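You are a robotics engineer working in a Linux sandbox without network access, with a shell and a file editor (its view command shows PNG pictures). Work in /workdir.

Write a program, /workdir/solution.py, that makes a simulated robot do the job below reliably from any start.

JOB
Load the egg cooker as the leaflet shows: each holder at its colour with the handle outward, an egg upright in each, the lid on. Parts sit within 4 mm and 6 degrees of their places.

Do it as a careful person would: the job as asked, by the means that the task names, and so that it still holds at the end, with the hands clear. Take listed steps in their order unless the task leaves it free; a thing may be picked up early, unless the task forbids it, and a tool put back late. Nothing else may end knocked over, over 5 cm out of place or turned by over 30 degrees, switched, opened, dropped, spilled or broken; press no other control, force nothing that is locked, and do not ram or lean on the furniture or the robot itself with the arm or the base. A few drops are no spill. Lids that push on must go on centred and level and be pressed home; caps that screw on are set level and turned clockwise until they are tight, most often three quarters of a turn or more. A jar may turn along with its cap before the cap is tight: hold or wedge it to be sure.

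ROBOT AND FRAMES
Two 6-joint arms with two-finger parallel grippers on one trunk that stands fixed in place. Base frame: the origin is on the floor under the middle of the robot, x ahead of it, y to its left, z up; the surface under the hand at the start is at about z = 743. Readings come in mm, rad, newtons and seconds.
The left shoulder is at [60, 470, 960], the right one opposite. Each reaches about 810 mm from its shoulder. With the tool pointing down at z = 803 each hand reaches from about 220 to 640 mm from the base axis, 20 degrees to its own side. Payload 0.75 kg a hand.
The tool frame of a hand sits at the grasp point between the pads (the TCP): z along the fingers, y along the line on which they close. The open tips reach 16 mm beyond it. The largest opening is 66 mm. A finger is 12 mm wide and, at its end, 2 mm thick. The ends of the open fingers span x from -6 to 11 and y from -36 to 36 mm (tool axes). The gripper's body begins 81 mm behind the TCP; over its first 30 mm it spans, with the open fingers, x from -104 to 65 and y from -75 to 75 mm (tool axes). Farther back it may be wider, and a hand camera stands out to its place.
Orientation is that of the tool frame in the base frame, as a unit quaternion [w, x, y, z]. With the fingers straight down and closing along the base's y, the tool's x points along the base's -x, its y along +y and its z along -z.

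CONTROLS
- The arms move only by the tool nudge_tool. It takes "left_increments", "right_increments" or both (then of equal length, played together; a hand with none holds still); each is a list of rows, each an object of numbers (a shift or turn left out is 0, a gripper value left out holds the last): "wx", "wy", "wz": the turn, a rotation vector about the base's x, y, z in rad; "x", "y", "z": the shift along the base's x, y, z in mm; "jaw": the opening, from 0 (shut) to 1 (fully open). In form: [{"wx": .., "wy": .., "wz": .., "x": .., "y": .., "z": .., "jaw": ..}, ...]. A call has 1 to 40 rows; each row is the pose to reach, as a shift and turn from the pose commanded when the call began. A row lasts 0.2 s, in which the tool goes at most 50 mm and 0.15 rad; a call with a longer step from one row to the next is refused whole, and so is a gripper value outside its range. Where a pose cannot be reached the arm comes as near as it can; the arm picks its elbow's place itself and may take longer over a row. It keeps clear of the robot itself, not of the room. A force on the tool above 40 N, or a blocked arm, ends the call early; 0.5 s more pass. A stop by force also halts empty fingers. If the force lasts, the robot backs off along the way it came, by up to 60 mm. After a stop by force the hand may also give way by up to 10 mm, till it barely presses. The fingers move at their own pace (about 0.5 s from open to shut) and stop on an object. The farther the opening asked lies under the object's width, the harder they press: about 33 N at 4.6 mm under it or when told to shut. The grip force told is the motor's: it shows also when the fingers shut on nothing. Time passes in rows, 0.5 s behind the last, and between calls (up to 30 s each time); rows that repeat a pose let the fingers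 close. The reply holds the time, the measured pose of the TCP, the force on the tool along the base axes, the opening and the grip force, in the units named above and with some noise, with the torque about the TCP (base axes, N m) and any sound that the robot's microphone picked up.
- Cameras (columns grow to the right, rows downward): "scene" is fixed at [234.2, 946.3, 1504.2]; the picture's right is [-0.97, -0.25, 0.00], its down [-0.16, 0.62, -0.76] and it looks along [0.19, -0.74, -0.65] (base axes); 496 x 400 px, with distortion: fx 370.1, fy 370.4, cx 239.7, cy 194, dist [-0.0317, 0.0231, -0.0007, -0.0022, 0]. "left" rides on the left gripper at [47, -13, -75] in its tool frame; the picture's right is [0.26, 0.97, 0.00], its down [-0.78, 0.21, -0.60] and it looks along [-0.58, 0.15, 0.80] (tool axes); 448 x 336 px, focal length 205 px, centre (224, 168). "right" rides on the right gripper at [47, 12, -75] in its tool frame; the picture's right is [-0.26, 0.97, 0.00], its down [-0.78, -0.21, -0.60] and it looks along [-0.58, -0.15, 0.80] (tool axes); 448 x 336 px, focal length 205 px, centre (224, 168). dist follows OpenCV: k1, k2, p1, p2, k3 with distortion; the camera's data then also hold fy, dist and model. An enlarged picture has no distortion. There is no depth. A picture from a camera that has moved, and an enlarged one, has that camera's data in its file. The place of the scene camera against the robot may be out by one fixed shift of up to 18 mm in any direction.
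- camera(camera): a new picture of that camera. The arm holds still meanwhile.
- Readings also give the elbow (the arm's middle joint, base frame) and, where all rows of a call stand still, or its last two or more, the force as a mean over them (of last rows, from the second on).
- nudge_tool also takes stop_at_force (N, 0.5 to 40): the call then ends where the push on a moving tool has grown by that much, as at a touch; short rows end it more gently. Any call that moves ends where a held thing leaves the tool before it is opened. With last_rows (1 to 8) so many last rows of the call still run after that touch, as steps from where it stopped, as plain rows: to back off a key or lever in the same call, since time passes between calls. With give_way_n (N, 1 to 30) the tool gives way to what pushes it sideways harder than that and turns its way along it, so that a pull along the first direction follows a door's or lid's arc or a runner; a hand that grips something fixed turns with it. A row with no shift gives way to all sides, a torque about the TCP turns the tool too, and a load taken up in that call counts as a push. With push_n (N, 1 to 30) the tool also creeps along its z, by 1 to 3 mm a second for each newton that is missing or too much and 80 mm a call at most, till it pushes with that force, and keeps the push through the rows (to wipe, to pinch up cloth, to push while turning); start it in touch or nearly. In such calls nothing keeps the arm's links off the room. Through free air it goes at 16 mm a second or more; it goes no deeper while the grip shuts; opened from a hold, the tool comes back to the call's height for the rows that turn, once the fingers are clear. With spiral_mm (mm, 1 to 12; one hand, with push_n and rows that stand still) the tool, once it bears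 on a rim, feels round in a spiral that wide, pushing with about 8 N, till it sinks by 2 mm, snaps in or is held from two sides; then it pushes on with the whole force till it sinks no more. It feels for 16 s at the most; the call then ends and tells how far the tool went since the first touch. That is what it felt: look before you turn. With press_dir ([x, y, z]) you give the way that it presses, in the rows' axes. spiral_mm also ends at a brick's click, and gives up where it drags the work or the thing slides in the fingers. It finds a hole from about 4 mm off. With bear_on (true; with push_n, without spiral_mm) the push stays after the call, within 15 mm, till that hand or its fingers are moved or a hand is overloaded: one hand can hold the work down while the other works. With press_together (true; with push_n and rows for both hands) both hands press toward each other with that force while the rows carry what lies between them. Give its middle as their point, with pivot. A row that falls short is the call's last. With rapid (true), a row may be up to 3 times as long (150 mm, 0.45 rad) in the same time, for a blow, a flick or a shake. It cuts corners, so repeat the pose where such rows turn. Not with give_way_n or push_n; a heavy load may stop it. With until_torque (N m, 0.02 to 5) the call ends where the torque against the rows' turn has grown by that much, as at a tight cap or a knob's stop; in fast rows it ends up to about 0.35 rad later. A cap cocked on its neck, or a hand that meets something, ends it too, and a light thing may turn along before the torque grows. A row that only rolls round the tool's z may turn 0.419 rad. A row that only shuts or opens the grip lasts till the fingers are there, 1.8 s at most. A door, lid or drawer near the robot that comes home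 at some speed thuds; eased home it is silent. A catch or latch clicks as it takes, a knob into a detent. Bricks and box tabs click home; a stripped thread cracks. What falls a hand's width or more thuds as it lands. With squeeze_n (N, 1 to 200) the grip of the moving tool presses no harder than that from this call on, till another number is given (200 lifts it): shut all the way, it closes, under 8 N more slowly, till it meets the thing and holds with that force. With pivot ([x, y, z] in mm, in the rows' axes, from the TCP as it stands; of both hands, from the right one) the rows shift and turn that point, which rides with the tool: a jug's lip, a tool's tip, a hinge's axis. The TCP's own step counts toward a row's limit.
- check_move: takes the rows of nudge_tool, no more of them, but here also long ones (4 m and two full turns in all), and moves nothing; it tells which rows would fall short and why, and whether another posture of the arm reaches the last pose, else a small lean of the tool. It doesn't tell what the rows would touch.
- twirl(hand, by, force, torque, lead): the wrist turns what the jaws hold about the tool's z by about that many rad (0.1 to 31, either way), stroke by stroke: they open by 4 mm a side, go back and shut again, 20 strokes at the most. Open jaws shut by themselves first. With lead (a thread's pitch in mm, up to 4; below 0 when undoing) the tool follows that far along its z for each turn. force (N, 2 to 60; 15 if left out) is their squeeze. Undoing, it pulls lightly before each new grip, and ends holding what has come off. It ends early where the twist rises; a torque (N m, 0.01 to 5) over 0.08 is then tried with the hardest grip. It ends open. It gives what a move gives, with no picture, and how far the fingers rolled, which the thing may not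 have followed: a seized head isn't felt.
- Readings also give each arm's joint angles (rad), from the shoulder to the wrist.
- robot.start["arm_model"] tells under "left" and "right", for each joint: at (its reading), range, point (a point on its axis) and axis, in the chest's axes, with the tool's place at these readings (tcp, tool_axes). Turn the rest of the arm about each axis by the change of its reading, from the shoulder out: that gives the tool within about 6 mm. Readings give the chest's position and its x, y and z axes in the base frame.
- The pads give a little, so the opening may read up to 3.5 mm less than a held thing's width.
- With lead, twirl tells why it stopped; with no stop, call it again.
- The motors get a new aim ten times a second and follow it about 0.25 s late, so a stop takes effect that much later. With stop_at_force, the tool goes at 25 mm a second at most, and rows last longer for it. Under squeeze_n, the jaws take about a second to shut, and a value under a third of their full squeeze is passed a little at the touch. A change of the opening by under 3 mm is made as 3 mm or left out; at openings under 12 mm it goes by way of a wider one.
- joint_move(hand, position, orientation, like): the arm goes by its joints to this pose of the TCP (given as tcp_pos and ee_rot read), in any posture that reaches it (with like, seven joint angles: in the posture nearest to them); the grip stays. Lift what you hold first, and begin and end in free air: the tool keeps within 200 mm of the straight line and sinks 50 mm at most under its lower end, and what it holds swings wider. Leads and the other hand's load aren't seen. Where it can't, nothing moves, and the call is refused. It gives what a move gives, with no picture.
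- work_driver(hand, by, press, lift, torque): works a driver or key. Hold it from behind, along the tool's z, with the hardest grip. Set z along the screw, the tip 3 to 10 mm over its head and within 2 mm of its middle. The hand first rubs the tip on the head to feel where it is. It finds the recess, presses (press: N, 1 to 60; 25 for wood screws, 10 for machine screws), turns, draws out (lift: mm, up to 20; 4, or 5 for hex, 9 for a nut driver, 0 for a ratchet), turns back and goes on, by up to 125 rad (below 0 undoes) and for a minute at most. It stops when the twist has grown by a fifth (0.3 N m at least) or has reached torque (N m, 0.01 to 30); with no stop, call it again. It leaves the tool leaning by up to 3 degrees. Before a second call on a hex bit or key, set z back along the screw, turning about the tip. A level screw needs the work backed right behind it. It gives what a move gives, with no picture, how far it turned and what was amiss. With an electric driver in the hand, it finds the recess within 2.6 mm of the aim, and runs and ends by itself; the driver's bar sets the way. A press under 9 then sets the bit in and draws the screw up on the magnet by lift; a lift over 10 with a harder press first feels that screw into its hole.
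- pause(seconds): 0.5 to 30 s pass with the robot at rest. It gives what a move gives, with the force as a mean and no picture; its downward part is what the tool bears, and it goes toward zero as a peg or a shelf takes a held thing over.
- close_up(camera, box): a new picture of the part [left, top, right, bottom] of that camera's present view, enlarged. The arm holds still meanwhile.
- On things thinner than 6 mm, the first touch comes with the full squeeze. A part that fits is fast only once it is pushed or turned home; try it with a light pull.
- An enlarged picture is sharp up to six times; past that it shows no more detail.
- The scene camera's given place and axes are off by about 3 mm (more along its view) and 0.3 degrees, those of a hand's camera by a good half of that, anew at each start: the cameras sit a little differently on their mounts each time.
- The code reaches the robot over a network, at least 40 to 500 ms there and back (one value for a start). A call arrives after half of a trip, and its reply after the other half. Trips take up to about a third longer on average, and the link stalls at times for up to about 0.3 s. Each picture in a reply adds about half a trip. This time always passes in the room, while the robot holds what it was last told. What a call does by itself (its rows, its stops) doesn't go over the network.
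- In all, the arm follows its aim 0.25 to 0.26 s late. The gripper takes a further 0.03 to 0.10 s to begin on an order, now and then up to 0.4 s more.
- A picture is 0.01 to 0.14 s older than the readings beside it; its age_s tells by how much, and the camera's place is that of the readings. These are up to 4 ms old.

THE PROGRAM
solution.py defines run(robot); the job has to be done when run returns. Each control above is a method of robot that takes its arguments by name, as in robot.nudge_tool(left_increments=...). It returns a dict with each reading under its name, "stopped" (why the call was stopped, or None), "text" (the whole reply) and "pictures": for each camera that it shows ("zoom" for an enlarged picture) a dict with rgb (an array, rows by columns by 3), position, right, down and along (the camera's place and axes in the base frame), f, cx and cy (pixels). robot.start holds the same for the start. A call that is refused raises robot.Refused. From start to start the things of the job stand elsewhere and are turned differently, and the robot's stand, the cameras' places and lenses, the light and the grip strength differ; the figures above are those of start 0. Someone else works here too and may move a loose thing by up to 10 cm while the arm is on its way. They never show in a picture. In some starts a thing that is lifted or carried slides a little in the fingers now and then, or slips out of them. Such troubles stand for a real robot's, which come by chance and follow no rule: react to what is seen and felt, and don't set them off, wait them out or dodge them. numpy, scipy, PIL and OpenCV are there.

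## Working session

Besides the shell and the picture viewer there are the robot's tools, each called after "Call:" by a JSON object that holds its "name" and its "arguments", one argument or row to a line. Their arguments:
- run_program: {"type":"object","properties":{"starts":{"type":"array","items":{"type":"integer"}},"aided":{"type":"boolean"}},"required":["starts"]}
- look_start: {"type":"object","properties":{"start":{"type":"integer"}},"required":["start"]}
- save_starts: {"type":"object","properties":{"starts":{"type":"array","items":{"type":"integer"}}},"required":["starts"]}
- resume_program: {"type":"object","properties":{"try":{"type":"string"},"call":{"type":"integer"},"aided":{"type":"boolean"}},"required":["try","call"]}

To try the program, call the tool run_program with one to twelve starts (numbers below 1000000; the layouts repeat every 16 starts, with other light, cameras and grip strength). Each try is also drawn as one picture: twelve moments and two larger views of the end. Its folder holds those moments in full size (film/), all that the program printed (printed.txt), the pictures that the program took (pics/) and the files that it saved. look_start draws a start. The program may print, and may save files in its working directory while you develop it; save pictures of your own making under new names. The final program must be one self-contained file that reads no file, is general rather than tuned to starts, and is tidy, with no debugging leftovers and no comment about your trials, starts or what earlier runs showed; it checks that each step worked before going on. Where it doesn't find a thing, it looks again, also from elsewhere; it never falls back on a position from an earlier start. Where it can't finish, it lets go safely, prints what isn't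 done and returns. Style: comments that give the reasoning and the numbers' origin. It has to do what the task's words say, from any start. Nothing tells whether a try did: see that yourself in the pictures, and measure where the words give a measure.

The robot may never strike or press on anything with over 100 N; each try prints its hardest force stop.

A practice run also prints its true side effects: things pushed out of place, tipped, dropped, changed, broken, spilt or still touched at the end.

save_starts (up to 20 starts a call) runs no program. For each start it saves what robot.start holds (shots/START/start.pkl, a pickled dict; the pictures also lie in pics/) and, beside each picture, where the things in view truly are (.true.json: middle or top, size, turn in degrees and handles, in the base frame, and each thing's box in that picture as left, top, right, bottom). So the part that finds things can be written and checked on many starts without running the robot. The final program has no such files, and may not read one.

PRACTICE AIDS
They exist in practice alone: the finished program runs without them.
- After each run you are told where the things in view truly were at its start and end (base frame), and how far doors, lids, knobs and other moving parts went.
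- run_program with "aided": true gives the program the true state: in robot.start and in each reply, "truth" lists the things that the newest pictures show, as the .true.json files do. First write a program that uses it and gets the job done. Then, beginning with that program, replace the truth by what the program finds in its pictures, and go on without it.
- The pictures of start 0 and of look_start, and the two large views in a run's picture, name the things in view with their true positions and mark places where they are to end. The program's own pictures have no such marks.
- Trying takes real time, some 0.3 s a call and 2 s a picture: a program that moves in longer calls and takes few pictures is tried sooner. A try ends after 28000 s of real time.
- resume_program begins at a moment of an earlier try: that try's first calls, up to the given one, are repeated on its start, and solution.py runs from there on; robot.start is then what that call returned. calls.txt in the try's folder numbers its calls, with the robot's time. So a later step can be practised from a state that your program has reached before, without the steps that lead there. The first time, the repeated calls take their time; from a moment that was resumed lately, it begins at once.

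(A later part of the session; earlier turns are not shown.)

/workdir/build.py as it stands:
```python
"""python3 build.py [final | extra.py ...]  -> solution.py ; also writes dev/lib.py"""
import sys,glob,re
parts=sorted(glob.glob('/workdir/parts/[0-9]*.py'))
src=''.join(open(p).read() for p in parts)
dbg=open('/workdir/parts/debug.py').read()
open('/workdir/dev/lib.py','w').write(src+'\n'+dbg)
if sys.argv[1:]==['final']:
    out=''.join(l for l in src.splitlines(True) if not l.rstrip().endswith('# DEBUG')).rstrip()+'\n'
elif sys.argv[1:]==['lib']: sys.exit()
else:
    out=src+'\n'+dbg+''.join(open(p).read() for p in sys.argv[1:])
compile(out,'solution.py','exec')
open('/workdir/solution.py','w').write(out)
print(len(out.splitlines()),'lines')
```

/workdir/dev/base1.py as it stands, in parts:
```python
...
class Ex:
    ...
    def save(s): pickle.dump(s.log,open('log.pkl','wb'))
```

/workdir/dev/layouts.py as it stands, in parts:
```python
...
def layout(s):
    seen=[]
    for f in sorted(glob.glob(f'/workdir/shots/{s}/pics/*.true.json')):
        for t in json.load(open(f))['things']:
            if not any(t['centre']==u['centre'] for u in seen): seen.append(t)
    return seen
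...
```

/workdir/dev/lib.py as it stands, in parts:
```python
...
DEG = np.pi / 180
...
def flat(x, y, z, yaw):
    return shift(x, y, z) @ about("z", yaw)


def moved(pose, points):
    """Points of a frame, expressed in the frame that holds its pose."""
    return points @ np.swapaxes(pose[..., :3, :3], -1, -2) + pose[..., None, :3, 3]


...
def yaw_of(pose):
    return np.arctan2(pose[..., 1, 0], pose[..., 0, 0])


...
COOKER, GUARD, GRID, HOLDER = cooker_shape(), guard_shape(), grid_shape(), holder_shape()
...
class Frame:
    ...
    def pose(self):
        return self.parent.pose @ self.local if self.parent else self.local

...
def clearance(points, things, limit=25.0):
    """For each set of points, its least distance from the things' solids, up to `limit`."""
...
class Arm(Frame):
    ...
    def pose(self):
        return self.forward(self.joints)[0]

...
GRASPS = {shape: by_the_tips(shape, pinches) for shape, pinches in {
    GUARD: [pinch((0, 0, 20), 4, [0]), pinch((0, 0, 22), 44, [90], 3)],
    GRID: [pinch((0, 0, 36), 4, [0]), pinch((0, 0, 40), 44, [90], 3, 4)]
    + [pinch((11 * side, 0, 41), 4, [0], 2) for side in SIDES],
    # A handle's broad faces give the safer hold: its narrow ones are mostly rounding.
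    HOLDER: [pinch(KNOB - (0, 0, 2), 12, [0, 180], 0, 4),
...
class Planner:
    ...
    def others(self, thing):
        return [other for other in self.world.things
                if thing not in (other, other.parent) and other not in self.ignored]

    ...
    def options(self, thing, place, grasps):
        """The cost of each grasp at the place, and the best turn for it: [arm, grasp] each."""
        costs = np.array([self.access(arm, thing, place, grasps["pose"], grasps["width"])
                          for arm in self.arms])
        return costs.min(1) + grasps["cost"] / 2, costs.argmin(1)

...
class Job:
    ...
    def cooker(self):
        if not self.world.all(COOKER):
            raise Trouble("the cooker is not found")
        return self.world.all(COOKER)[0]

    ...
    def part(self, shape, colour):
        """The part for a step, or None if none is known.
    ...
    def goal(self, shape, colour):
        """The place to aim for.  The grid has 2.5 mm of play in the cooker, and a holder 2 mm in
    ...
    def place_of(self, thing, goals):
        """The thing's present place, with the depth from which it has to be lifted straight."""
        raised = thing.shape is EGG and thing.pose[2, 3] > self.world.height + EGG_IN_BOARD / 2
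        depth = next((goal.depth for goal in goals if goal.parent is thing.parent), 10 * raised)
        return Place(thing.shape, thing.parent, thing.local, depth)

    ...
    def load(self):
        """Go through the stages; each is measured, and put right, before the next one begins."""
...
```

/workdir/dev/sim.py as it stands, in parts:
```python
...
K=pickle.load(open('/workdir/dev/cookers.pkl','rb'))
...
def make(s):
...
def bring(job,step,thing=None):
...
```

View /workdir/runs/065_start930016/film.png

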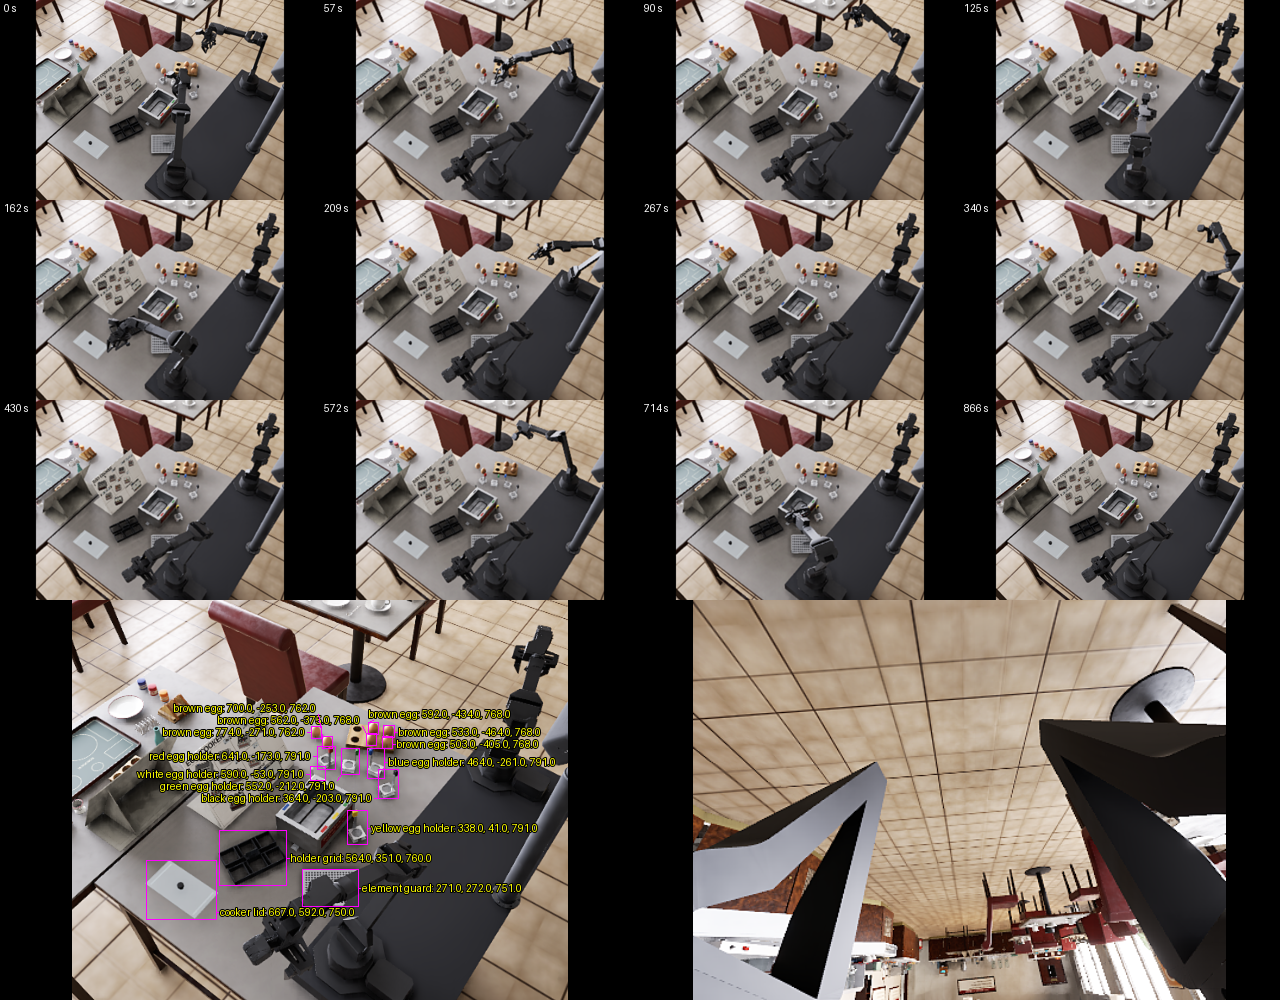

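View /workdir/runs/065_start930013/film.png

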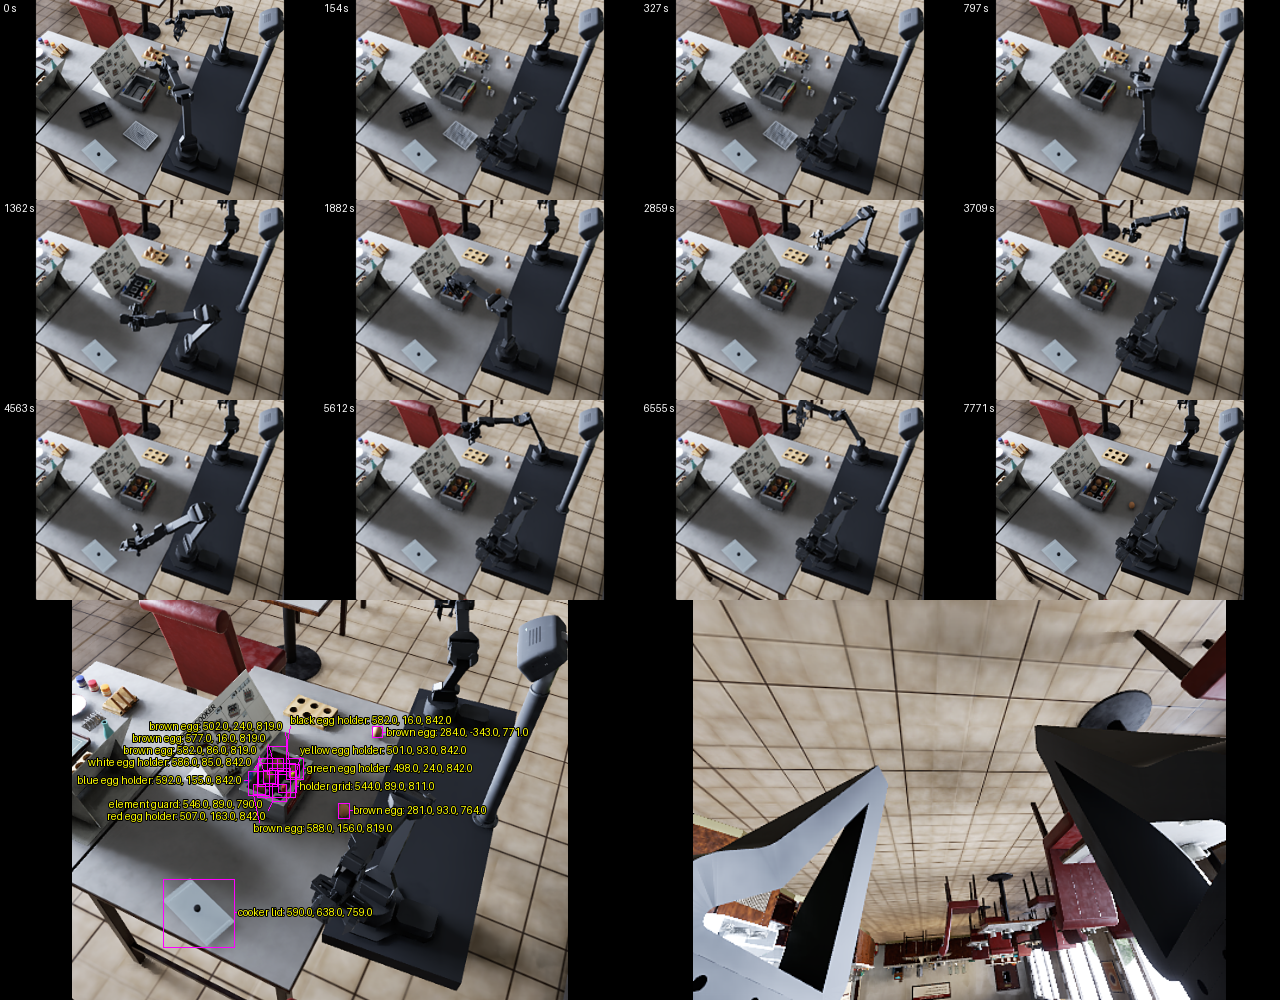

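```bash
cd /workdir; cat dev/sim.py; cat parts/9_job.py
```

```text
from lib import *
import lib,json,sys,time
from layouts import layout
DBG.update(draw=False,screen=True,fit=False); lib.debug_say=lambda *a:None
K=pickle.load(open('/workdir/dev/cookers.pkl','rb'))
class R: pass
last={}
def dp(self, thing, taking, leaving, costs, places, target, arm, grasp): last.update(cost=costs.min(),take=taking.min(),leave=leaving[0].min(),n=len(places),g=grasp.copy())
lib.debug_plan=dp
def make(s):
    r=R();r.start=pickle.load(open(f'/workdir/shots/{s}/start.pkl','rb'));job=Job(r);w=job.world;z=K[s]['z']
    w.table.base=shift(z=z)
    for a in job.arms: a.reading=a.parked.copy()
    c=K[s]['cooker'];c=flat(*c[:2,3],z,yaw_of(c));l=K[s].get('leaflet',c@shift(80,200));l=flat(*l[:2,3],z,yaw_of(l))
    w.things+=[Thing(COOKER,w.table,c),Thing(LEAFLET,w.table,l)]
    for t in layout(s):
        shape=[k for k,n in NAMES.items() if n.split()[-1]==t['name'].split()[-1]][0]
        if shape is LEAFLET: continue
        p=flat(*t['centre'][:2],z,t['yaw']*DEG)
        if shape is HOLDER: p=p@shift(y=-5)
        if shape is EGG and t['centre'][2]>np.median([u['centre'][2] for u in layout(s) if 'egg holder' in u['name']])-57+31: p=shift(z=6)@p
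        th=Thing(shape,w.table,p);w.things.append(th)
        if shape is HOLDER: th.votes[t['name'].split()[0]]=1
    if not w.all(BOARD):
        for k in K:
            b=[t for t in layout(k) if t['name']=='egg board'] if k%16==s%16 else []
            if b:
                p=c@inv(K[k]['cooker'])@flat(*b[0]['centre'][:2],K[k]['z'],b[0]['yaw']*DEG);w.things.append(Thing(BOARD,w.table,flat(*p[:2,3],z,yaw_of(p))));break
    job.cells=dict(zip(COLOURS,[(x,side) for side in (1,-1) for x in COLUMNS]))
    return job
def bring(job,step,thing=None):
    thing=thing or job.part(*step);goal=job.goal(*step);out=''
    for _ in range(6):
        t=time.time()
        try: arm,g,target=job.planner.first_leg(thing,job.place_of(thing,[goal]),[goal]);target=target or goal
        except Trouble: out+='NOWAY';break
        out+=f"{arm.side[0].upper()}{last['take']:.0f}" + (f"[{time.time()-t:.0f}s]" if time.time()-t>15 else '')
        thing.attach(target.parent,target.pose)
        if target is goal: out+=f">{last['leave']:.0f}"+(f"w{g['width']:.0f}" if thing.shape is HOLDER else f"(r{np.arcsin(g['pose'][2,1])/DEG:.0f},z{moved(g['pose'],TIP)[0,2]-24.5:.0f})" if thing.shape is EGG and last['leave']>3 else '');break
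    thing.attach(goal.parent,goal.rest)
    return out+(f'd{goal.drop:.0f}' if goal.drop else '')
STEPS=list(dict.fromkeys(itertools.chain(*STAGES)))
if __name__=='__main__':
    for s in map(int,sys.argv[1:]):
        job=make(s);print(s,*[bring(job,st) for st in STEPS],flush=True)

# ------------------------------------------------------------------------------------- the job

# A step is a kind of part and a colour.  The leaflet orders the stages, but not the steps within
# one.  Holders stay in the later stages because their neighbours and the eggs may nudge them.
HOLDERS, EGGS = ([(shape, colour) for colour in COLOURS] for shape in (HOLDER, EGG))
STAGES = [[(GUARD, None)], [(GRID, None)], HOLDERS[:3], HOLDERS, HOLDERS + EGGS, [(LID, None)]]
# The share of the tolerance beyond which a part is taken up, for each round over a stage.  The
# first rounds keep a quarter for the error of measuring; the later ones are for mishaps.
ROUNDS = (0.75, 0.75, 0.75, 1, 1, 1.25, 1.25, 1.25)


class Job:
    def __init__(self, robot):
        self.world = World()
        self.arms = [Arm(robot, self.world, side) for side in ("left", "right")]
        self.planner = Planner(self.world, self.arms)
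        self.lookout = Lookout(robot, self.planner)
        self.cells = {}         # colour: the cell at its mark
        self.transfer = None    # the one that is under way

    @property
    def cooker(self):
        if not self.world.all(COOKER):
            raise Trouble("the cooker is not found")
        return self.world.all(COOKER)[0]

    def prepare(self):
        """Swing the arms out of the view, high over all things, and find those."""
        for arm in self.arms:
            arm.take_over()
        for arm in self.arms:
            self.attempt(arm.follow, [np.r_[arm.joints[0], arm.parked[1:]], arm.parked], 35)
        self.attempt(self.lookout.survey)
        for _ in range(3):
            self.attempt(self.study_cooker)
            if self.cells:
                return self.attempt(self.lookout.search)
        raise Trouble("it is not known which holder goes where")

    def study_cooker(self):
        """Read the marks, and learn each arm's errors, from five pictures by each hand."""
        votes = np.zeros((6, 6))
        for arm in self.arms[::-1]:
            for view in self.lookout.tour(self.cooker.pose[:3, 3] + (0, 0, RIM), 5, [arm]):
                self.lookout.take_in(view)
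                votes += self.lookout.read_marks(view, self.cooker)
        pairs = linear_sum_assignment(votes, maximize=True)
        debug_say("cooker", self.cooker.pose[:3, 3], yaw_of(self.cooker.pose) / DEG, votes[pairs], pairs[1])  # DEBUG
        if np.count_nonzero(votes[pairs]) < 5:
            raise Trouble("the marks on the rim cannot be read")
        self.cells = {COLOURS[colour]: CELLS[cell] for colour, cell in zip(*pairs)}

    def part(self, shape, colour):
        """The part for a step, or None if none is known.

        Of the eggs that is one in this holder already, then one astray in the cooker; or else the
        nearest of the least tried, since it may bar the others.
        """
        supports = [shape is EGG and self.part(HOLDER, colour), *self.world.all(COOKER),
                    self.world.table]
        parts = [part for part in self.world.all(shape)
                 if part.parent in supports and (shape is not HOLDER or part.colour == colour)]
        return min(parts, default=None, key=lambda part: (
            supports.index(part.parent), part.tries,
            min(norm(part.middle - arm.shoulder) for arm in self.arms)))

    def loaded(self, shape, colour):
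        """The step's part if it is in the cooker, or else None."""
        part = self.part(shape, colour)
        return part if part and part.in_cooker else None

    def seat(self, shape, colour):
        """The place that the leaflet shows for a part."""
        floor = FLOOR + GUARD_PLATE
        if shape is GUARD:      # its feet are set in, so the close fit begins at the plate
            return Place(shape, self.cooker, shift(z=FLOOR), RIM - FLOOR - 8)
        if shape is GRID:
            return Place(shape, self.cooker, shift(z=floor), RIM - floor)
        if shape is LID:        # it passes between the handles
            return Place(shape, self.cooker, shift(z=RIM - LID_RIB), 48)
        if shape is HOLDER:
            x, side = self.cells[colour]
            outward = flat(x, side * ROW, floor, (side - 1) * np.pi / 2)
            return Place(shape, self.cooker, outward, GRID_WALL)
        if not self.loaded(HOLDER, colour):
            raise Trouble("the holder for this egg is not in the cooker")
        # An egg keeps away from the handle's stem for as long as it can.
        return Place(shape, self.loaded(HOLDER, colour), shift(z=EGG_IN_RING), 6, (0, -7, 0))

    def goal(self, shape, colour):
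        """The place to aim for.  The grid has 2.5 mm of play in the cooker, and a holder 2 mm in
        the grid: it enters its cell in the middle and then uses most of that toward its seat.

        Where the hand would come down on a handle in every grasp, an egg is let go up to 6 mm
        early.  It is over 9 mm deep in the ring by then, which guides it home upright.
        """
        place, grid = self.seat(shape, colour), self.loaded(GRID, None)
        egg = shape is EGG and self.part(EGG, colour)
        while egg and place.drop < 6 and self.planner.least_cost(egg, place) > 1.5 * NO_ROOM:
            place.drop, place.local = place.drop + 3, shift(z=3) @ place.local
        if shape is HOLDER and grid:
            middle = flat(*grid.local[:2, 3], 0, wrapped(yaw_of(grid.local), np.pi)) @ place.local
            toward = np.clip((place.local - middle)[:3, 3], -1.5, 1.5)
            place.local, place.mouth = shift(*toward) @ middle, self.cooker.pose[:3, :3] @ -toward
        return place

    def misfit(self, step):
        """How much of the tolerance of 4 mm and 6 degrees the step's part uses up."""
        part = self.loaded(*step)
        if not part:
            return np.inf
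        error = self.seat(*step).error(part)
        return max(norm(error[:3]) / 4, norm(error[3:]) / 6)

    def place_of(self, thing, goals):
        """The thing's present place, with the depth from which it has to be lifted straight."""
        raised = thing.shape is EGG and thing.pose[2, 3] > self.world.height + EGG_IN_BOARD / 2
        depth = next((goal.depth for goal in goals if goal.parent is thing.parent), 10 * raised)
        return Place(thing.shape, thing.parent, thing.local, depth)

    def fetch(self, thing, goals):
        """Take the thing in a grasp that serves at these places, if need be by way of the table."""
        thing.tries += 1
        for _ in range(6):
            debug_save(self)  # DEBUG
            self.get_at(thing)
            start = self.place_of(thing, goals)
            arm, grasp, stop = self.planner.first_leg(thing, start, goals or [start])
            self.transfer = Transfer(self.lookout, arm, thing, start)
            self.transfer.grasp(grasp["pose"], grasp["width"])
            if not stop:
                return
            self.transfer.lift()
            self.transfer.put(stop)
            self.transfer = None
        raise Trouble(f"the {thing} gets no nearer to its place")

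    def bring(self, step):
        """Bring a step's part to its place."""
        thing, goal = self.part(*step), self.goal(*step)
        if not thing:
            raise Trouble(f"{self.describe(step)} is not found")
        debug_say("bring", self.describe(step), goal.drop, thing.in_cooker and self.seat(*step).error(thing))  # DEBUG
        self.fetch(thing, [goal])
        if norm(goal.error(thing)[:3]) < 6:
            self.transfer.set_right(goal)
        else:
            self.transfer.lift()
            self.transfer.put(goal)
        self.transfer = None

    def gather(self, shape):
        """Rake in those of a kind that are out of reach, while their rake is still at hand.

        An egg within 780 mm is only barred by its neighbours, and those will go before it.
        """
        far = {thing: self.planner.overreach(thing.middle) for thing in self.world.all(shape)}
        for thing in sorted(far, key=far.get):
            if far[thing] > (80 if shape is EGG else 0):
                for _ in range(2):      # left where it is, it would bar those behind it
                    self.attempt(self.get_at, thing)

    def get_at(self, thing):
        """If no hand can take the thing, put aside what bars it and rake it nearer."""
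        for _ in range(7):
            if thing not in self.world.things or not self.planner.needs_raking(thing):
                return
            for view in self.lookout.tour(thing.middle, 3):
                self.lookout.take_in(view)
            rake, places = self.planner.raking(thing)
            debug_say("rake", rake, len(places), thing, thing.middle)  # DEBUG
            self.fetch(rake, places)
            self.transfer.lift()
            if places:
                self.transfer.rake(thing, places)
            self.transfer.set_aside(near=None if rake.shape is GRID else self.transfer.arm)
            self.transfer = None
            if places and thing.shape is EGG:   # it lies now, and may have rolled a little
                self.world.forget(thing)
                self.recover()
            elif places and not self.lookout.look_again(thing):
                raise Trouble(f"the {thing} is not where the rake should have left it")

    def review(self, stage):
        """Measure anew, from three sides, how the parts of a stage sit."""
        for part in filter(None, (self.loaded(*step) for step in stage)):
            part.loosen(doubt(0, 0, 1, 0) if part.shape is EGG else doubt(1, 0, 0, 1),
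                        shift(*part.middle))
        for view in self.lookout.tour(self.cooker.pose[:3, 3] + (0, 0, RIM), 3):
            self.lookout.take_in(view)
        for step in stage:  # DEBUG
            debug_say("review", self.describe(step), round(self.misfit(step), 2), self.loaded(*step) and self.seat(*step).error(self.loaded(*step)))  # DEBUG

    def recover(self):
        """Free the hand, find out anew where things are, and look closely at the doubtful ones."""
        if self.transfer:
            self.transfer.abandon()
            self.transfer = None
        for arm in self.arms:
            arm.take_over()
        settled = [thing for thing in self.world.things
                   if not thing.tries or thing.parent is not self.world.table]
        self.lookout.survey()
        if EGG in self.lookout.missing() and EGG in self.world.vacated:
            self.lookout.search_cooker(self.cooker)
        self.lookout.search()
        for shape in (GUARD, GRID, HOLDER, LID):
            if shape in self.lookout.missing() and shape in self.world.vacated:
                self.lookout.search_on_top(shape, self.cooker)
        for spot in [thing.middle for thing in self.world.things if thing not in settled]:
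            for view in self.lookout.tour(spot, 3):
                self.lookout.take_stock(view, spot)
        for egg in self.world.all(EGG):
            if tilt_of(egg.pose) > 45 * DEG and not egg.in_cooker:
                self.lookout.tell_axis(egg, about("y", np.array([0, np.pi])))

    def attempt(self, action, *arguments):
        """Carry out an action, and recover if it meets with trouble."""
        for _ in range(5):
            try:
                return action(*arguments)
            except Trouble as trouble:
                print("Trouble:", trouble)
                debug_say("TROUBLE", trouble)  # DEBUG
                action, arguments = self.recover, ()
        raise Trouble("one trouble follows another")

    def load(self):
        """Go through the stages; each is measured, and put right, before the next one begins."""
        for stage in STAGES:
            if debug_skip(self, stage): continue  # DEBUG
            for allowed in ROUNDS:
                allowed /= 2 if stage[0][0] is GRID else 1     # the holders inherit its error
                amiss = [step for step in stage if self.misfit(step) > allowed]
                if not amiss:
                    break
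                # The grid rakes the eggs; as it goes in but once, they are gone through twice.
                for shape in {GRID: [EGG, EGG], HOLDER: [HOLDER]}.get(stage[-1][0], []):
                    self.gather(shape)
                for step in amiss:
                    self.attempt(self.bring, step)
                self.attempt(self.review, stage)
            if max(map(self.misfit, stage)) > 2.5:  # 10 mm off, it would be in the next part's way
                raise Trouble("nothing more may go in while a part is out of its place")

    def describe(self, step):
        shape, colour = step
        return f"the {NAMES[shape]}" + (f" for the {colour} mark" if colour else "")

    def finish(self):
        """Leave the hands empty and clear, and tell what is not done."""
        try:
            if self.transfer:
                self.transfer.lay_down()
            self.planner.park()
        except Trouble as trouble:
            print("Not parked:", trouble)
        steps = dict.fromkeys(itertools.chain(*STAGES))
        undone = [self.describe(step) for step in steps if self.misfit(step) > 1]
        print("Not in place: " + ", ".join(undone) if undone else "The egg cooker is loaded.")
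        debug_end(self)  # DEBUG


def run(robot):
    job = Job(robot)
    try:
        job.prepare()
        debug_save(job)  # DEBUG
        job.load()
    except (Trouble, robot.Refused, np.linalg.LinAlgError) as trouble:
        print("Giving up:", trouble)
    finally:
        job.finish()
```

```bash
cd /workdir; grep -n "def is_shell" -A14 parts/3_vision.py; grep -n "def colours" -A14 parts/3_vision.py; grep -n "def colour_name" -A25 parts/3_vision.py; ls runs/065_start930013/pics | head -30; ls runs/065_start930013/pics | wc -l; cat dev/layouts.py; python3 -c "
import json
for s in (930013,930016,930017):
    print(s)
    for t in json.load(open(f'shots/{s}/pics/000_scene.true.json')): print('  ',t)
" | cut -c1-220
```

```text
218:def is_shell(colours):
219-    """Whether each colour is an egg's brown, under any cast: not metal, paint or a dark hole."""
220-    red, green, blue = colours.T
221-    return (red > 45) & (green > 0.45 * red) & (blue > 0.2 * red) & (blue < 0.83 * red)
222-
223-
224-def colour_name(colour, metal, grey):
225-    """Name a handle's or a mark's colour.  Bare metal beside it tells the light's cast and
226-    strength; `grey` is the brightness against that metal that parts black from white."""
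227-    if colour is None or metal is None:
228-        return None
229-    relative = (colour + 5) / (metal + 5)   # the offset keeps grain from tinting black
230-    hue, saturation, value = cv2.cvtColor(np.float32([[relative]]), cv2.COLOR_RGB2HSV)[0, 0]
231-    if saturation < 0.24:
232-        return "white" if value > grey else "black"
185:    def colours(self, points):
186-        return sample(self.image, self.pixels(points)[None])[0]
187-
188-    def colour(self, points, blockers=()):
189-        """The median colour at those of the points that can be seen, or None."""
190-        seen = self.is_free(points) & ~self.blocked(points, blockers)
191-        return np.median(self.colours(points[seen]), 0) if seen.mean() > 0.3 else None
192-
193-
194-def joint_poses(shots, shape, places):
195-    """Poses of the shape, at any slant and with its middle near one of the places, that agree with
196-    the edges in several pictures at once.  A shot is a view, its camera's pose and its blockers."""
197-    def best_of(poses, blur):
198-        scores = 0
199-        for view, camera, _ in shots:
224:def colour_name(colour, metal, grey):
225-    """Name a handle's or a mark's colour.  Bare metal beside it tells the light's cast and
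226-    strength; `grey` is the brightness against that metal that parts black from white."""
227-    if colour is None or metal is None:
228-        return None
229-    relative = (colour + 5) / (metal + 5)   # the offset keeps grain from tinting black
230-    hue, saturation, value = cv2.cvtColor(np.float32([[relative]]), cv2.COLOR_RGB2HSV)[0, 0]
231-    if saturation < 0.24:
232-        return "white" if value > grey else "black"
233-    hues = {"red": 0, "yellow": 52, "green": 125, "blue": 215}
234-    return min(hues, key=lambda name: abs(wrapped(hue - hues[name], 360)))
235-
236-
000_left.json
000_left.png
000_right.json
000_right.png
000_scene.json
000_scene.png
009_zoom.json
009_zoom.png
010_zoom.json
010_zoom.png
011_zoom.json
011_zoom.png
012_zoom.json
012_zoom.png
013_zoom.json
013_zoom.png
014_zoom.json
014_zoom.png
015_zoom.json
015_zoom.png
016_zoom.json
016_zoom.png
017_zoom.json
017_zoom.png
018_zoom.json
018_zoom.png
019_zoom.json
019_zoom.png
020_zoom.json
020_zoom.png
2226
import json,glob
def layout(s):
    seen=[]
    for f in sorted(glob.glob(f'/workdir/shots/{s}/pics/*.true.json')):
        for t in json.load(open(f))['things']:
            if not any(t['centre']==u['centre'] for u in seen): seen.append(t)
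    return seen
if __name__=='__main__':
  for s in range(16):
    L=layout(s)
    print(s, '; '.join(f"{t['name'].replace(' egg holder','').split()[-1][:6]} {t['centre'][0]:.0f},{t['centre'][1]:.0f}/{t['yaw']:.0f}" for t in sorted(L,key=lambda t:t['name']) if t['name']!='brown egg'), '| eggs',[(round(t['centre'][0]),round(t['centre'][1])) for t in L if t['name']=='brown egg'])
930013
   time_s
   things
930016
   time_s
   things
930017
   time_s
   things
```

```bash
cd /workdir; cat parts/5_arm.py | sed -n 1,130p
```

```text
# ---------------------------------------------------------------------------- cameras and arms

class Camera(Frame):
    def __init__(self, robot, name, belief, parent, deviation):
        picture = robot.start["pictures"][name]
        pose = camera_pose(picture)
        super().__init__(belief, parent, inv(parent.pose) @ pose if parent else pose, deviation)
        self.robot, self.name = robot, name
        self.focal, self.centre = picture["f"], np.array([picture["cx"], picture["cy"]])
        self.size = np.array(picture["rgb"].shape[1::-1])

    def view(self, points, per_mm):
        """A picture of the points with so many pixels to a mm, stitched from close-ups."""
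        seen = moved(inv(self.pose), points)
        pixels = seen[:, :2] / np.maximum(seen[:, 2:], 30) * self.focal + self.centre
        zoom = np.clip(per_mm * seen[:, 2].max() / self.focal, 1, 6)   # no detail past six times
        tile = self.size / zoom
        low = np.clip(pixels.min(0), 0, self.size - tile / 2)
        high = np.clip(pixels.max(0), low + tile / 2, self.size)
        counts = np.ceil((high - low) / (0.92 * tile))   # the overlap allows for the distortion
        size, centre = ((high - low) * zoom).astype(int), (self.centre - low) * zoom
        canvas = np.zeros((size[1], size[0], 4), np.uint8)
        hull = cv2.convexHull(np.float32(pixels))
        for index in lattice(np.arange(counts[0]), np.arange(counts[1])):
            middle = low + (index + 0.5) * (high - low) / counts
            if cv2.pointPolygonTest(hull, middle.tolist(), True) < -0.4 * norm(tile):
                continue
            corner = np.clip(middle - tile / 2, 0, self.size - tile)
            part = np.round(np.r_[corner, corner + tile]).astype(int).tolist()
            picture = self.robot.close_up(camera=self.name, box=part)["pictures"]["zoom"]
            scale = zoom * self.focal / picture["f"]
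            offset = centre - 0.5 - scale * (np.array([picture["cx"], picture["cy"]]) - 0.5)
            layer = cv2.warpAffine(cv2.cvtColor(np.uint8(picture["rgb"]), cv2.COLOR_RGB2RGBA),
                                   np.c_[scale * np.eye(2), offset], size.tolist(),
                                   flags=cv2.INTER_CUBIC)
            filled = cv2.erode(layer[..., 3], np.ones((5, 5))) == 255
            canvas[filled] = layer[filled]
        view = View(canvas[..., :3], zoom * self.focal, centre, self)
        view.free &= cv2.erode(canvas[..., 3], np.ones((11, 11))) > 0
        return view


# The arm as `arm_model` describes it: the upper arm is cranked by BEND, the wrist is spherical.
UPPER_ARM, FOREARM, HAND_LENGTH, BEND = 305.85, 300.0, 199.75, 0.196
LOWEST = np.array([-2.6, -1.7, BEND + 0.16, -2.2, 0.15, -3.04])     # short of the joints' stops,
HIGHEST = np.array([2.6, 1.215, 3.0, 2.2, 2.19, 3.04])              # a straight elbow or wrist
RESERVE = np.array([0.1, 0.025, 0.15, 0.1, 0.1, 0.12])  # plans leave this much for corrections
REACH = 596.0   # from shoulder to wrist, with that reserve
PARKED = np.array([1.3, -0.6, 1.9, 0, 1.5, 0])      # swung outward, clear of the scene's view
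SLACK = doubt(0.6, 0.6, 0.1, 0.1)   # what the arm's constant errors leave unexplained at the tool


class Arm(Frame):
    """One arm.  As a frame it is the tool, and its six errors are those of the joint readings.

    Joint angles here leave out the reading's idle third one, and count alike on both sides.
    """

    def __init__(self, robot, world, side):
        sign = 1 if side == "left" else -1
        # The shoulder's place and the sizes of the errors are those given for the robot: the tool
        # is some mm and 2 to 6 degrees from where it is read, so mostly the wrist's joints err.
        self.stand = Frame(world.belief, None, shift(60, 470 * sign, 960), doubt(5, 2, 0.5, 0))
        super().__init__(world.belief, self.stand, None, np.repeat([0.7, 2.5], 3) * DEG)
        self.robot, self.world, self.side = robot, world, side
        self.mirror = np.array([-sign, 1, 1, -sign, 1, -sign])
        self.parked = PARKED * (sign, 1, 1, 1, 1, 1)
        self.held = self.command = None
        self.read(robot.start)
        self.tool = Frame(world.belief, self, np.eye(4), SLACK)
        self.camera = Camera(robot, side, world.belief, self.tool, doubt(1.7, 2.2, 0.2, 0.2))

    def read(self, reply):
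        self.reply = reply
        self.reading = np.delete(reply[f"{self.side}_joint angles"], 2) * self.mirror
        self.opening = reply[f"{self.side}_width"]

    @property
    def joints(self):
        return self.reading + self.belief.errors[self.slot]

    @property
    def shoulder(self):
        return self.stand.pose[:3, 3]

    @property
    def pose(self):
        return self.forward(self.joints)[0]

    def forward(self, joints, as_read=False):
        """The tool's pose and the places of the wrist and the elbow, truly or as they are read."""
        turn, lift, bend, roll, pitch, spin = np.moveaxis(joints, -1, 0)
        stand = self.stand.base if as_read else self.stand.pose
        elbow = stand @ about("z", turn) @ about("y", lift + BEND) @ shift(z=UPPER_ARM)
        wrist = elbow @ about("y", bend - BEND) @ shift(z=FOREARM)
        hand = about("z", roll) @ about("y", pitch) @ about("z", spin) @ shift(z=HAND_LENGTH)
        return wrist @ hand, wrist[..., :3, 3], elbow[..., :3, 3]

    def inverse(self, tool):
        """The joint angles, elbow up; beyond the arm's reach they lie outside the limits."""
        wrist = inv(self.stand.pose) @ tool @ (inv(self.tool.local) @ shift(z=-HAND_LENGTH))
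        x, y, z = np.moveaxis(wrist[..., :3, 3], -1, 0)
        bend = np.arccos(np.clip((x * x + y * y + z * z - UPPER_ARM ** 2 - FOREARM ** 2)
                                 / (2 * UPPER_ARM * FOREARM), -1, 1))
        turn = np.arctan2(y, x)
        lift = (np.arctan2(np.hypot(x, y), z)
                - np.arctan2(FOREARM * np.sin(bend), UPPER_ARM + FOREARM * np.cos(bend)))
        hand = about("y", -lift - bend) @ about("z", -turn) @ wrist
        roll = np.arctan2(hand[..., 1, 2], hand[..., 0, 2])
        spin = np.arctan2(hand[..., 2, 1], -hand[..., 2, 0])
        return np.stack([turn, lift - BEND, bend + BEND, roll, tilt_of(hand), spin], -1)

    def allows(self, joints, reserve=1.0):
        reading, margin = joints - self.belief.errors[self.slot], reserve * RESERVE
        return ((reading > LOWEST + margin) & (reading < HIGHEST - margin)).all(-1)

    def nearest_joints(self, tool):
        """Joint angles within the limits that come close to the poses."""
        errors = self.belief.errors[self.slot]
        joints = self.inverse(self.drawn_in(tool, REACH + 7))
        return np.clip(joints, LOWEST + errors, HIGHEST + errors)

    def drawn_in(self, tool, reach=REACH):
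        """The poses, shifted level toward the shoulder as far as the reach demands."""
        wrist = tool[..., :3, 3] - HAND_LENGTH * tool[..., :3, 2] - self.shoulder
        out = norm(wrist[..., :2], axis=-1)
        excess = np.maximum(out - np.sqrt(np.maximum(reach ** 2 - wrist[..., 2] ** 2, 4e4)), 0)
        return shift(-wrist[..., 0] * excess / out, -wrist[..., 1] * excess / out) @ tool

    def room(self, joints, opening, things):
```

```bash
cd /workdir; cd dev; python3 -c "
from layouts import layout
for s in (930013,930016,930017):
    print(s)
    for t in layout(s): print('  ',t['name'],t['centre'],t['yaw'])
"; cd ..; python3 - <<'E'
from PIL import Image
import glob,json
fs=sorted(glob.glob('runs/065_start930013/pics/*_right.png'),key=lambda f:int(f.split('/')[-1].split('_')[0]))
import numpy as np
sel=[]
for f in fs:
    j=json.load(open(f[:-3]+'json'))
    p=np.array([300,-380,770])-j['position']
    z=p@j['along']
    if z>50:
        u=p@j['right']/z*j['f']+j['cx'];v=p@j['down']/z*j['f']+j['cy']
        if 60<u<390 and 30<v<200 and z<450: sel.append(f)
print(len(fs),len(sel))
sel=sel[::max(1,len(sel)//12)][:12]
M=Image.new('RGB',(448*4,336*3))
for k,f in enumerate(sel): M.paste(Image.open(f),(k%4*448,k//4*336))
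M.save('/tmp/m13.png');print(sel)
E
```

```text
930013
   element guard [400.0, 402.0, 760.0] -16.0
   holder grid [769.0, 363.0, 769.0] -129.0
   red egg holder [568.0, -255.0, 800.0] 89.0
   brown egg [284.0, -343.0, 771.0] -37.0
   yellow egg holder [332.0, -19.0, 800.0] -2.0
   brown egg [317.0, -424.0, 771.0] 86.0
   green egg holder [626.0, -179.0, 800.0] 81.0
   brown egg [597.0, -341.0, 777.0] -99.0
   blue egg holder [450.0, -276.0, 800.0] 1.0
   brown egg [559.0, -490.0, 771.0] 24.0
   white egg holder [590.0, -77.0, 800.0] 115.0
   brown egg [663.0, -351.0, 777.0] -99.0
   black egg holder [417.0, -130.0, 800.0] -96.0
   brown egg [653.0, -416.0, 777.0] -99.0
   cooker lid [590.0, 638.0, 759.0] 158.0
   egg board [592.0, -374.0, 753.0] -99.0
930016
   element guard [271.0, 272.0, 751.0] 39.0
   holder grid [564.0, 351.0, 760.0] 69.0
   red egg holder [641.0, -173.0, 791.0] 75.0
   brown egg [503.0, -405.0, 768.0] -63.0
   yellow egg holder [338.0, 41.0, 791.0] -119.0
   brown egg [533.0, -464.0, 768.0] -63.0
   green egg holder [552.0, -212.0, 791.0] 117.0
   brown egg [562.0, -375.0, 768.0] -63.0
   blue egg holder [464.0, -261.0, 791.0] -83.0
   brown egg [592.0, -434.0, 768.0] -63.0
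   white egg holder [590.0, -53.0, 791.0] -50.0
   brown egg [774.0, -271.0, 762.0] -164.0
   black egg holder [364.0, -203.0, 791.0] 152.0
   brown egg [700.0, -253.0, 762.0] -104.0
   cooker lid [667.0, 592.0, 750.0] -176.0
   egg board [577.0, -404.0, 744.0] -63.0
930017
   element guard [459.0, 354.0, 764.0] 134.0
   holder grid [726.0, 408.0, 773.0] 104.0
   red egg holder [834.0, -192.0, 804.0] 98.0
   brown egg [750.0, -293.0, 782.0] -79.0
   yellow egg holder [570.0, -78.0, 804.0] 84.0
   brown egg [763.0, -358.0, 782.0] -79.0
   green egg holder [685.0, -136.0, 804.0] 105.0
   brown egg [815.0, -280.0, 782.0] -79.0
   blue egg holder [619.0, -273.0, 804.0] -79.0
   brown egg [756.0, -449.0, 776.0] -138.0
   white egg holder [758.0, -76.0, 804.0] -101.0
   brown egg [879.0, -268.0, 782.0] -79.0
   black egg holder [485.0, -164.0, 804.0] 52.0
   brown egg [892.0, -332.0, 782.0] -79.0
   cooker lid [471.0, 605.0, 763.0] -9.0
377 54
['runs/065_start930013/pics/156_right.png', 'runs/065_start930013/pics/1406_right.png', 'runs/065_start930013/pics/1894_right.png', 'runs/065_start930013/pics/2461_right.png', 'runs/065_start930013/pics/2720_right.png', 'runs/065_start930013/pics/2735_right.png', 'runs/065_start930013/pics/2752_right.png', 'runs/065_start930013/pics/2847_right.png', 'runs/065_start930013/pics/2977_right.png', 'runs/065_start930013/pics/3032_right.png', 'runs/065_start930013/pics/3048_right.png', 'runs/065_start930013/pics/3088_right.png']
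```

View /tmp/m13.png

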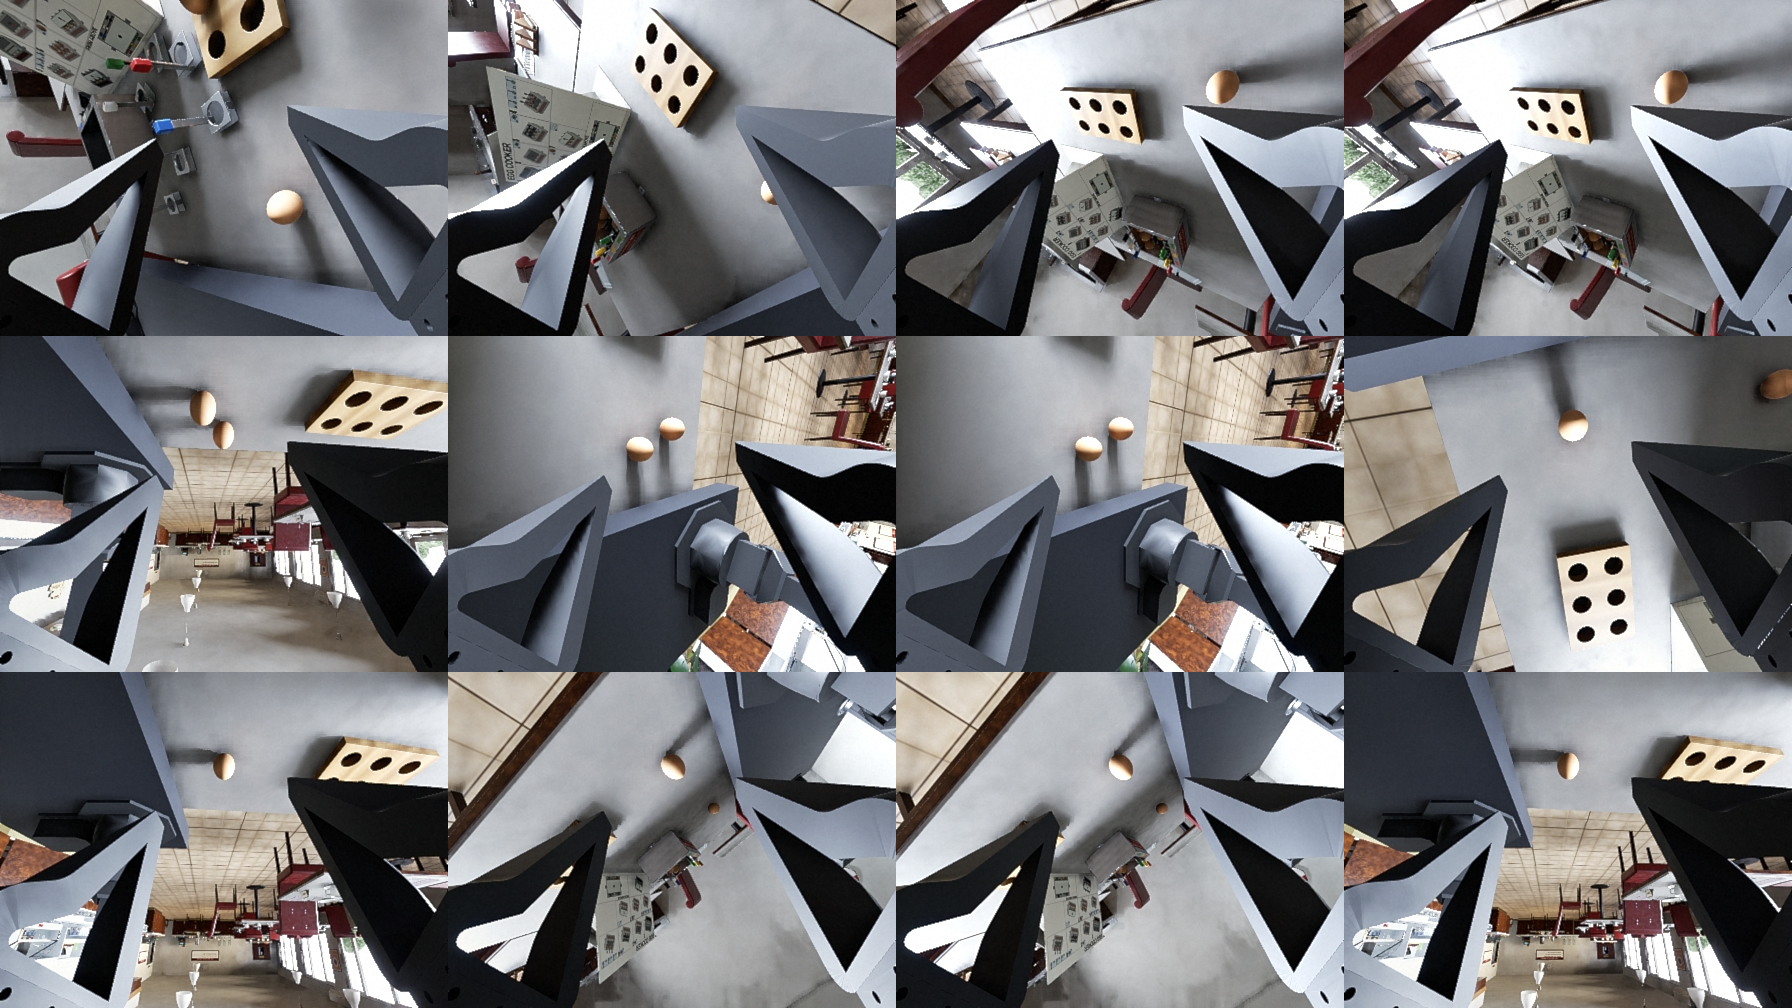

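```bash
cd /workdir; export OMP_NUM_THREADS=1; python3 - <<'E'
from PIL import Image
import numpy as np
for f,c,r in (('156',(285,207),16),('1894',(326,87),15),('2735',(191,112),11),('2735',(224,92),10),('2847',(229,89),13),('3032',(225,93),11)):
    im=np.array(Image.open(f'runs/065_start930013/pics/{f}_right.png').convert('RGB')).astype(float)
    y,x=np.mgrid[:336,:448];m=np.hypot(x-c[0],y-c[1])<r*0.78
    R,G,B=im[m].T
    sh=(R>45)&(G>.45*R)&(B>.2*R)&(B<.83*R)
    print(f,sh.mean().round(2),'non-shell red pct',np.percentile(R[~sh],[0,10,50]) if (~sh).any() else '', 'share of unburnt',sh[R<240].mean().round(2),(R<240).mean().round(2))
E
python3 build.py lib; cd dev; cat > g16.py <<'E'
from sim import *
def make2(s,base):
    # carry the cooker and leaflet over from a known start of the same layout
    A={t['name']:t for t in layout(base)};B={t['name']:t for t in layout(s)}
    n='element guard'
    T=flat(*B[n]['centre'][:2],0,B[n]['yaw']*DEG)@inv(flat(*A[n]['centre'][:2],0,A[n]['yaw']*DEG))
    K[s]=dict(z=B[n]['centre'][2]-17,**{k:T@K[base][k] for k in ('cooker','leaflet') if k in K[base]})
    return make(s)
if __name__=='__main__':
  for s,b in ((930016,0),(930017,1)):
    job=make2(s,b);p=job.planner;g=job.part(GUARD,None);goal=job.goal(GUARD,None);st=job.place_of(g,[goal])
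    print(s,'cooker',job.cooker.pose[:3,3],yaw_of(job.cooker.pose)/DEG,'aside',st.aside)
    gr=GRASPS[GUARD]
    print(' take',p.options(g,st,gr)[0].min(1),'leave',p.options(g,goal,gr)[0].min(1))
    print(' clear',clearance(moved(g.pose,GUARD.skin),p.others(g)), 'minx',moved(g.pose,GUARD.corners)[:,0].min())
    print(bring(job,(GUARD,None)))
E
python3 g16.py
```

```text
156 0.56 non-shell red pct [252. 254. 255.] share of unburnt 1.0 0.41
1894 0.86 non-shell red pct [254. 255. 255.] share of unburnt 1.0 0.78
2735 0.59 non-shell red pct [252. 254. 255.] share of unburnt 1.0 0.44
2735 0.62 non-shell red pct [253.  254.9 255. ] share of unburnt 1.0 0.46
2847 0.58 non-shell red pct [252. 254. 255.] share of unburnt 1.0 0.44
3032 0.79 non-shell red pct [252. 254. 255.] share of unburnt 1.0 0.7
930016 cooker [486.2  90.  734. ] -86.72131865581815 aside [45.1  0.   0. ]
 take [ 0. inf] leave [0.1 inf]
 clear 25.0 minx 149.86229687186415
L0>0
930017 cooker [645.8 114.9 747. ] -76.72805289241686 aside [0. 0. 0.]
 take [ 0. inf] leave [inf inf]
 clear 25.0 minx 339.89971673073336
NOWAY
```

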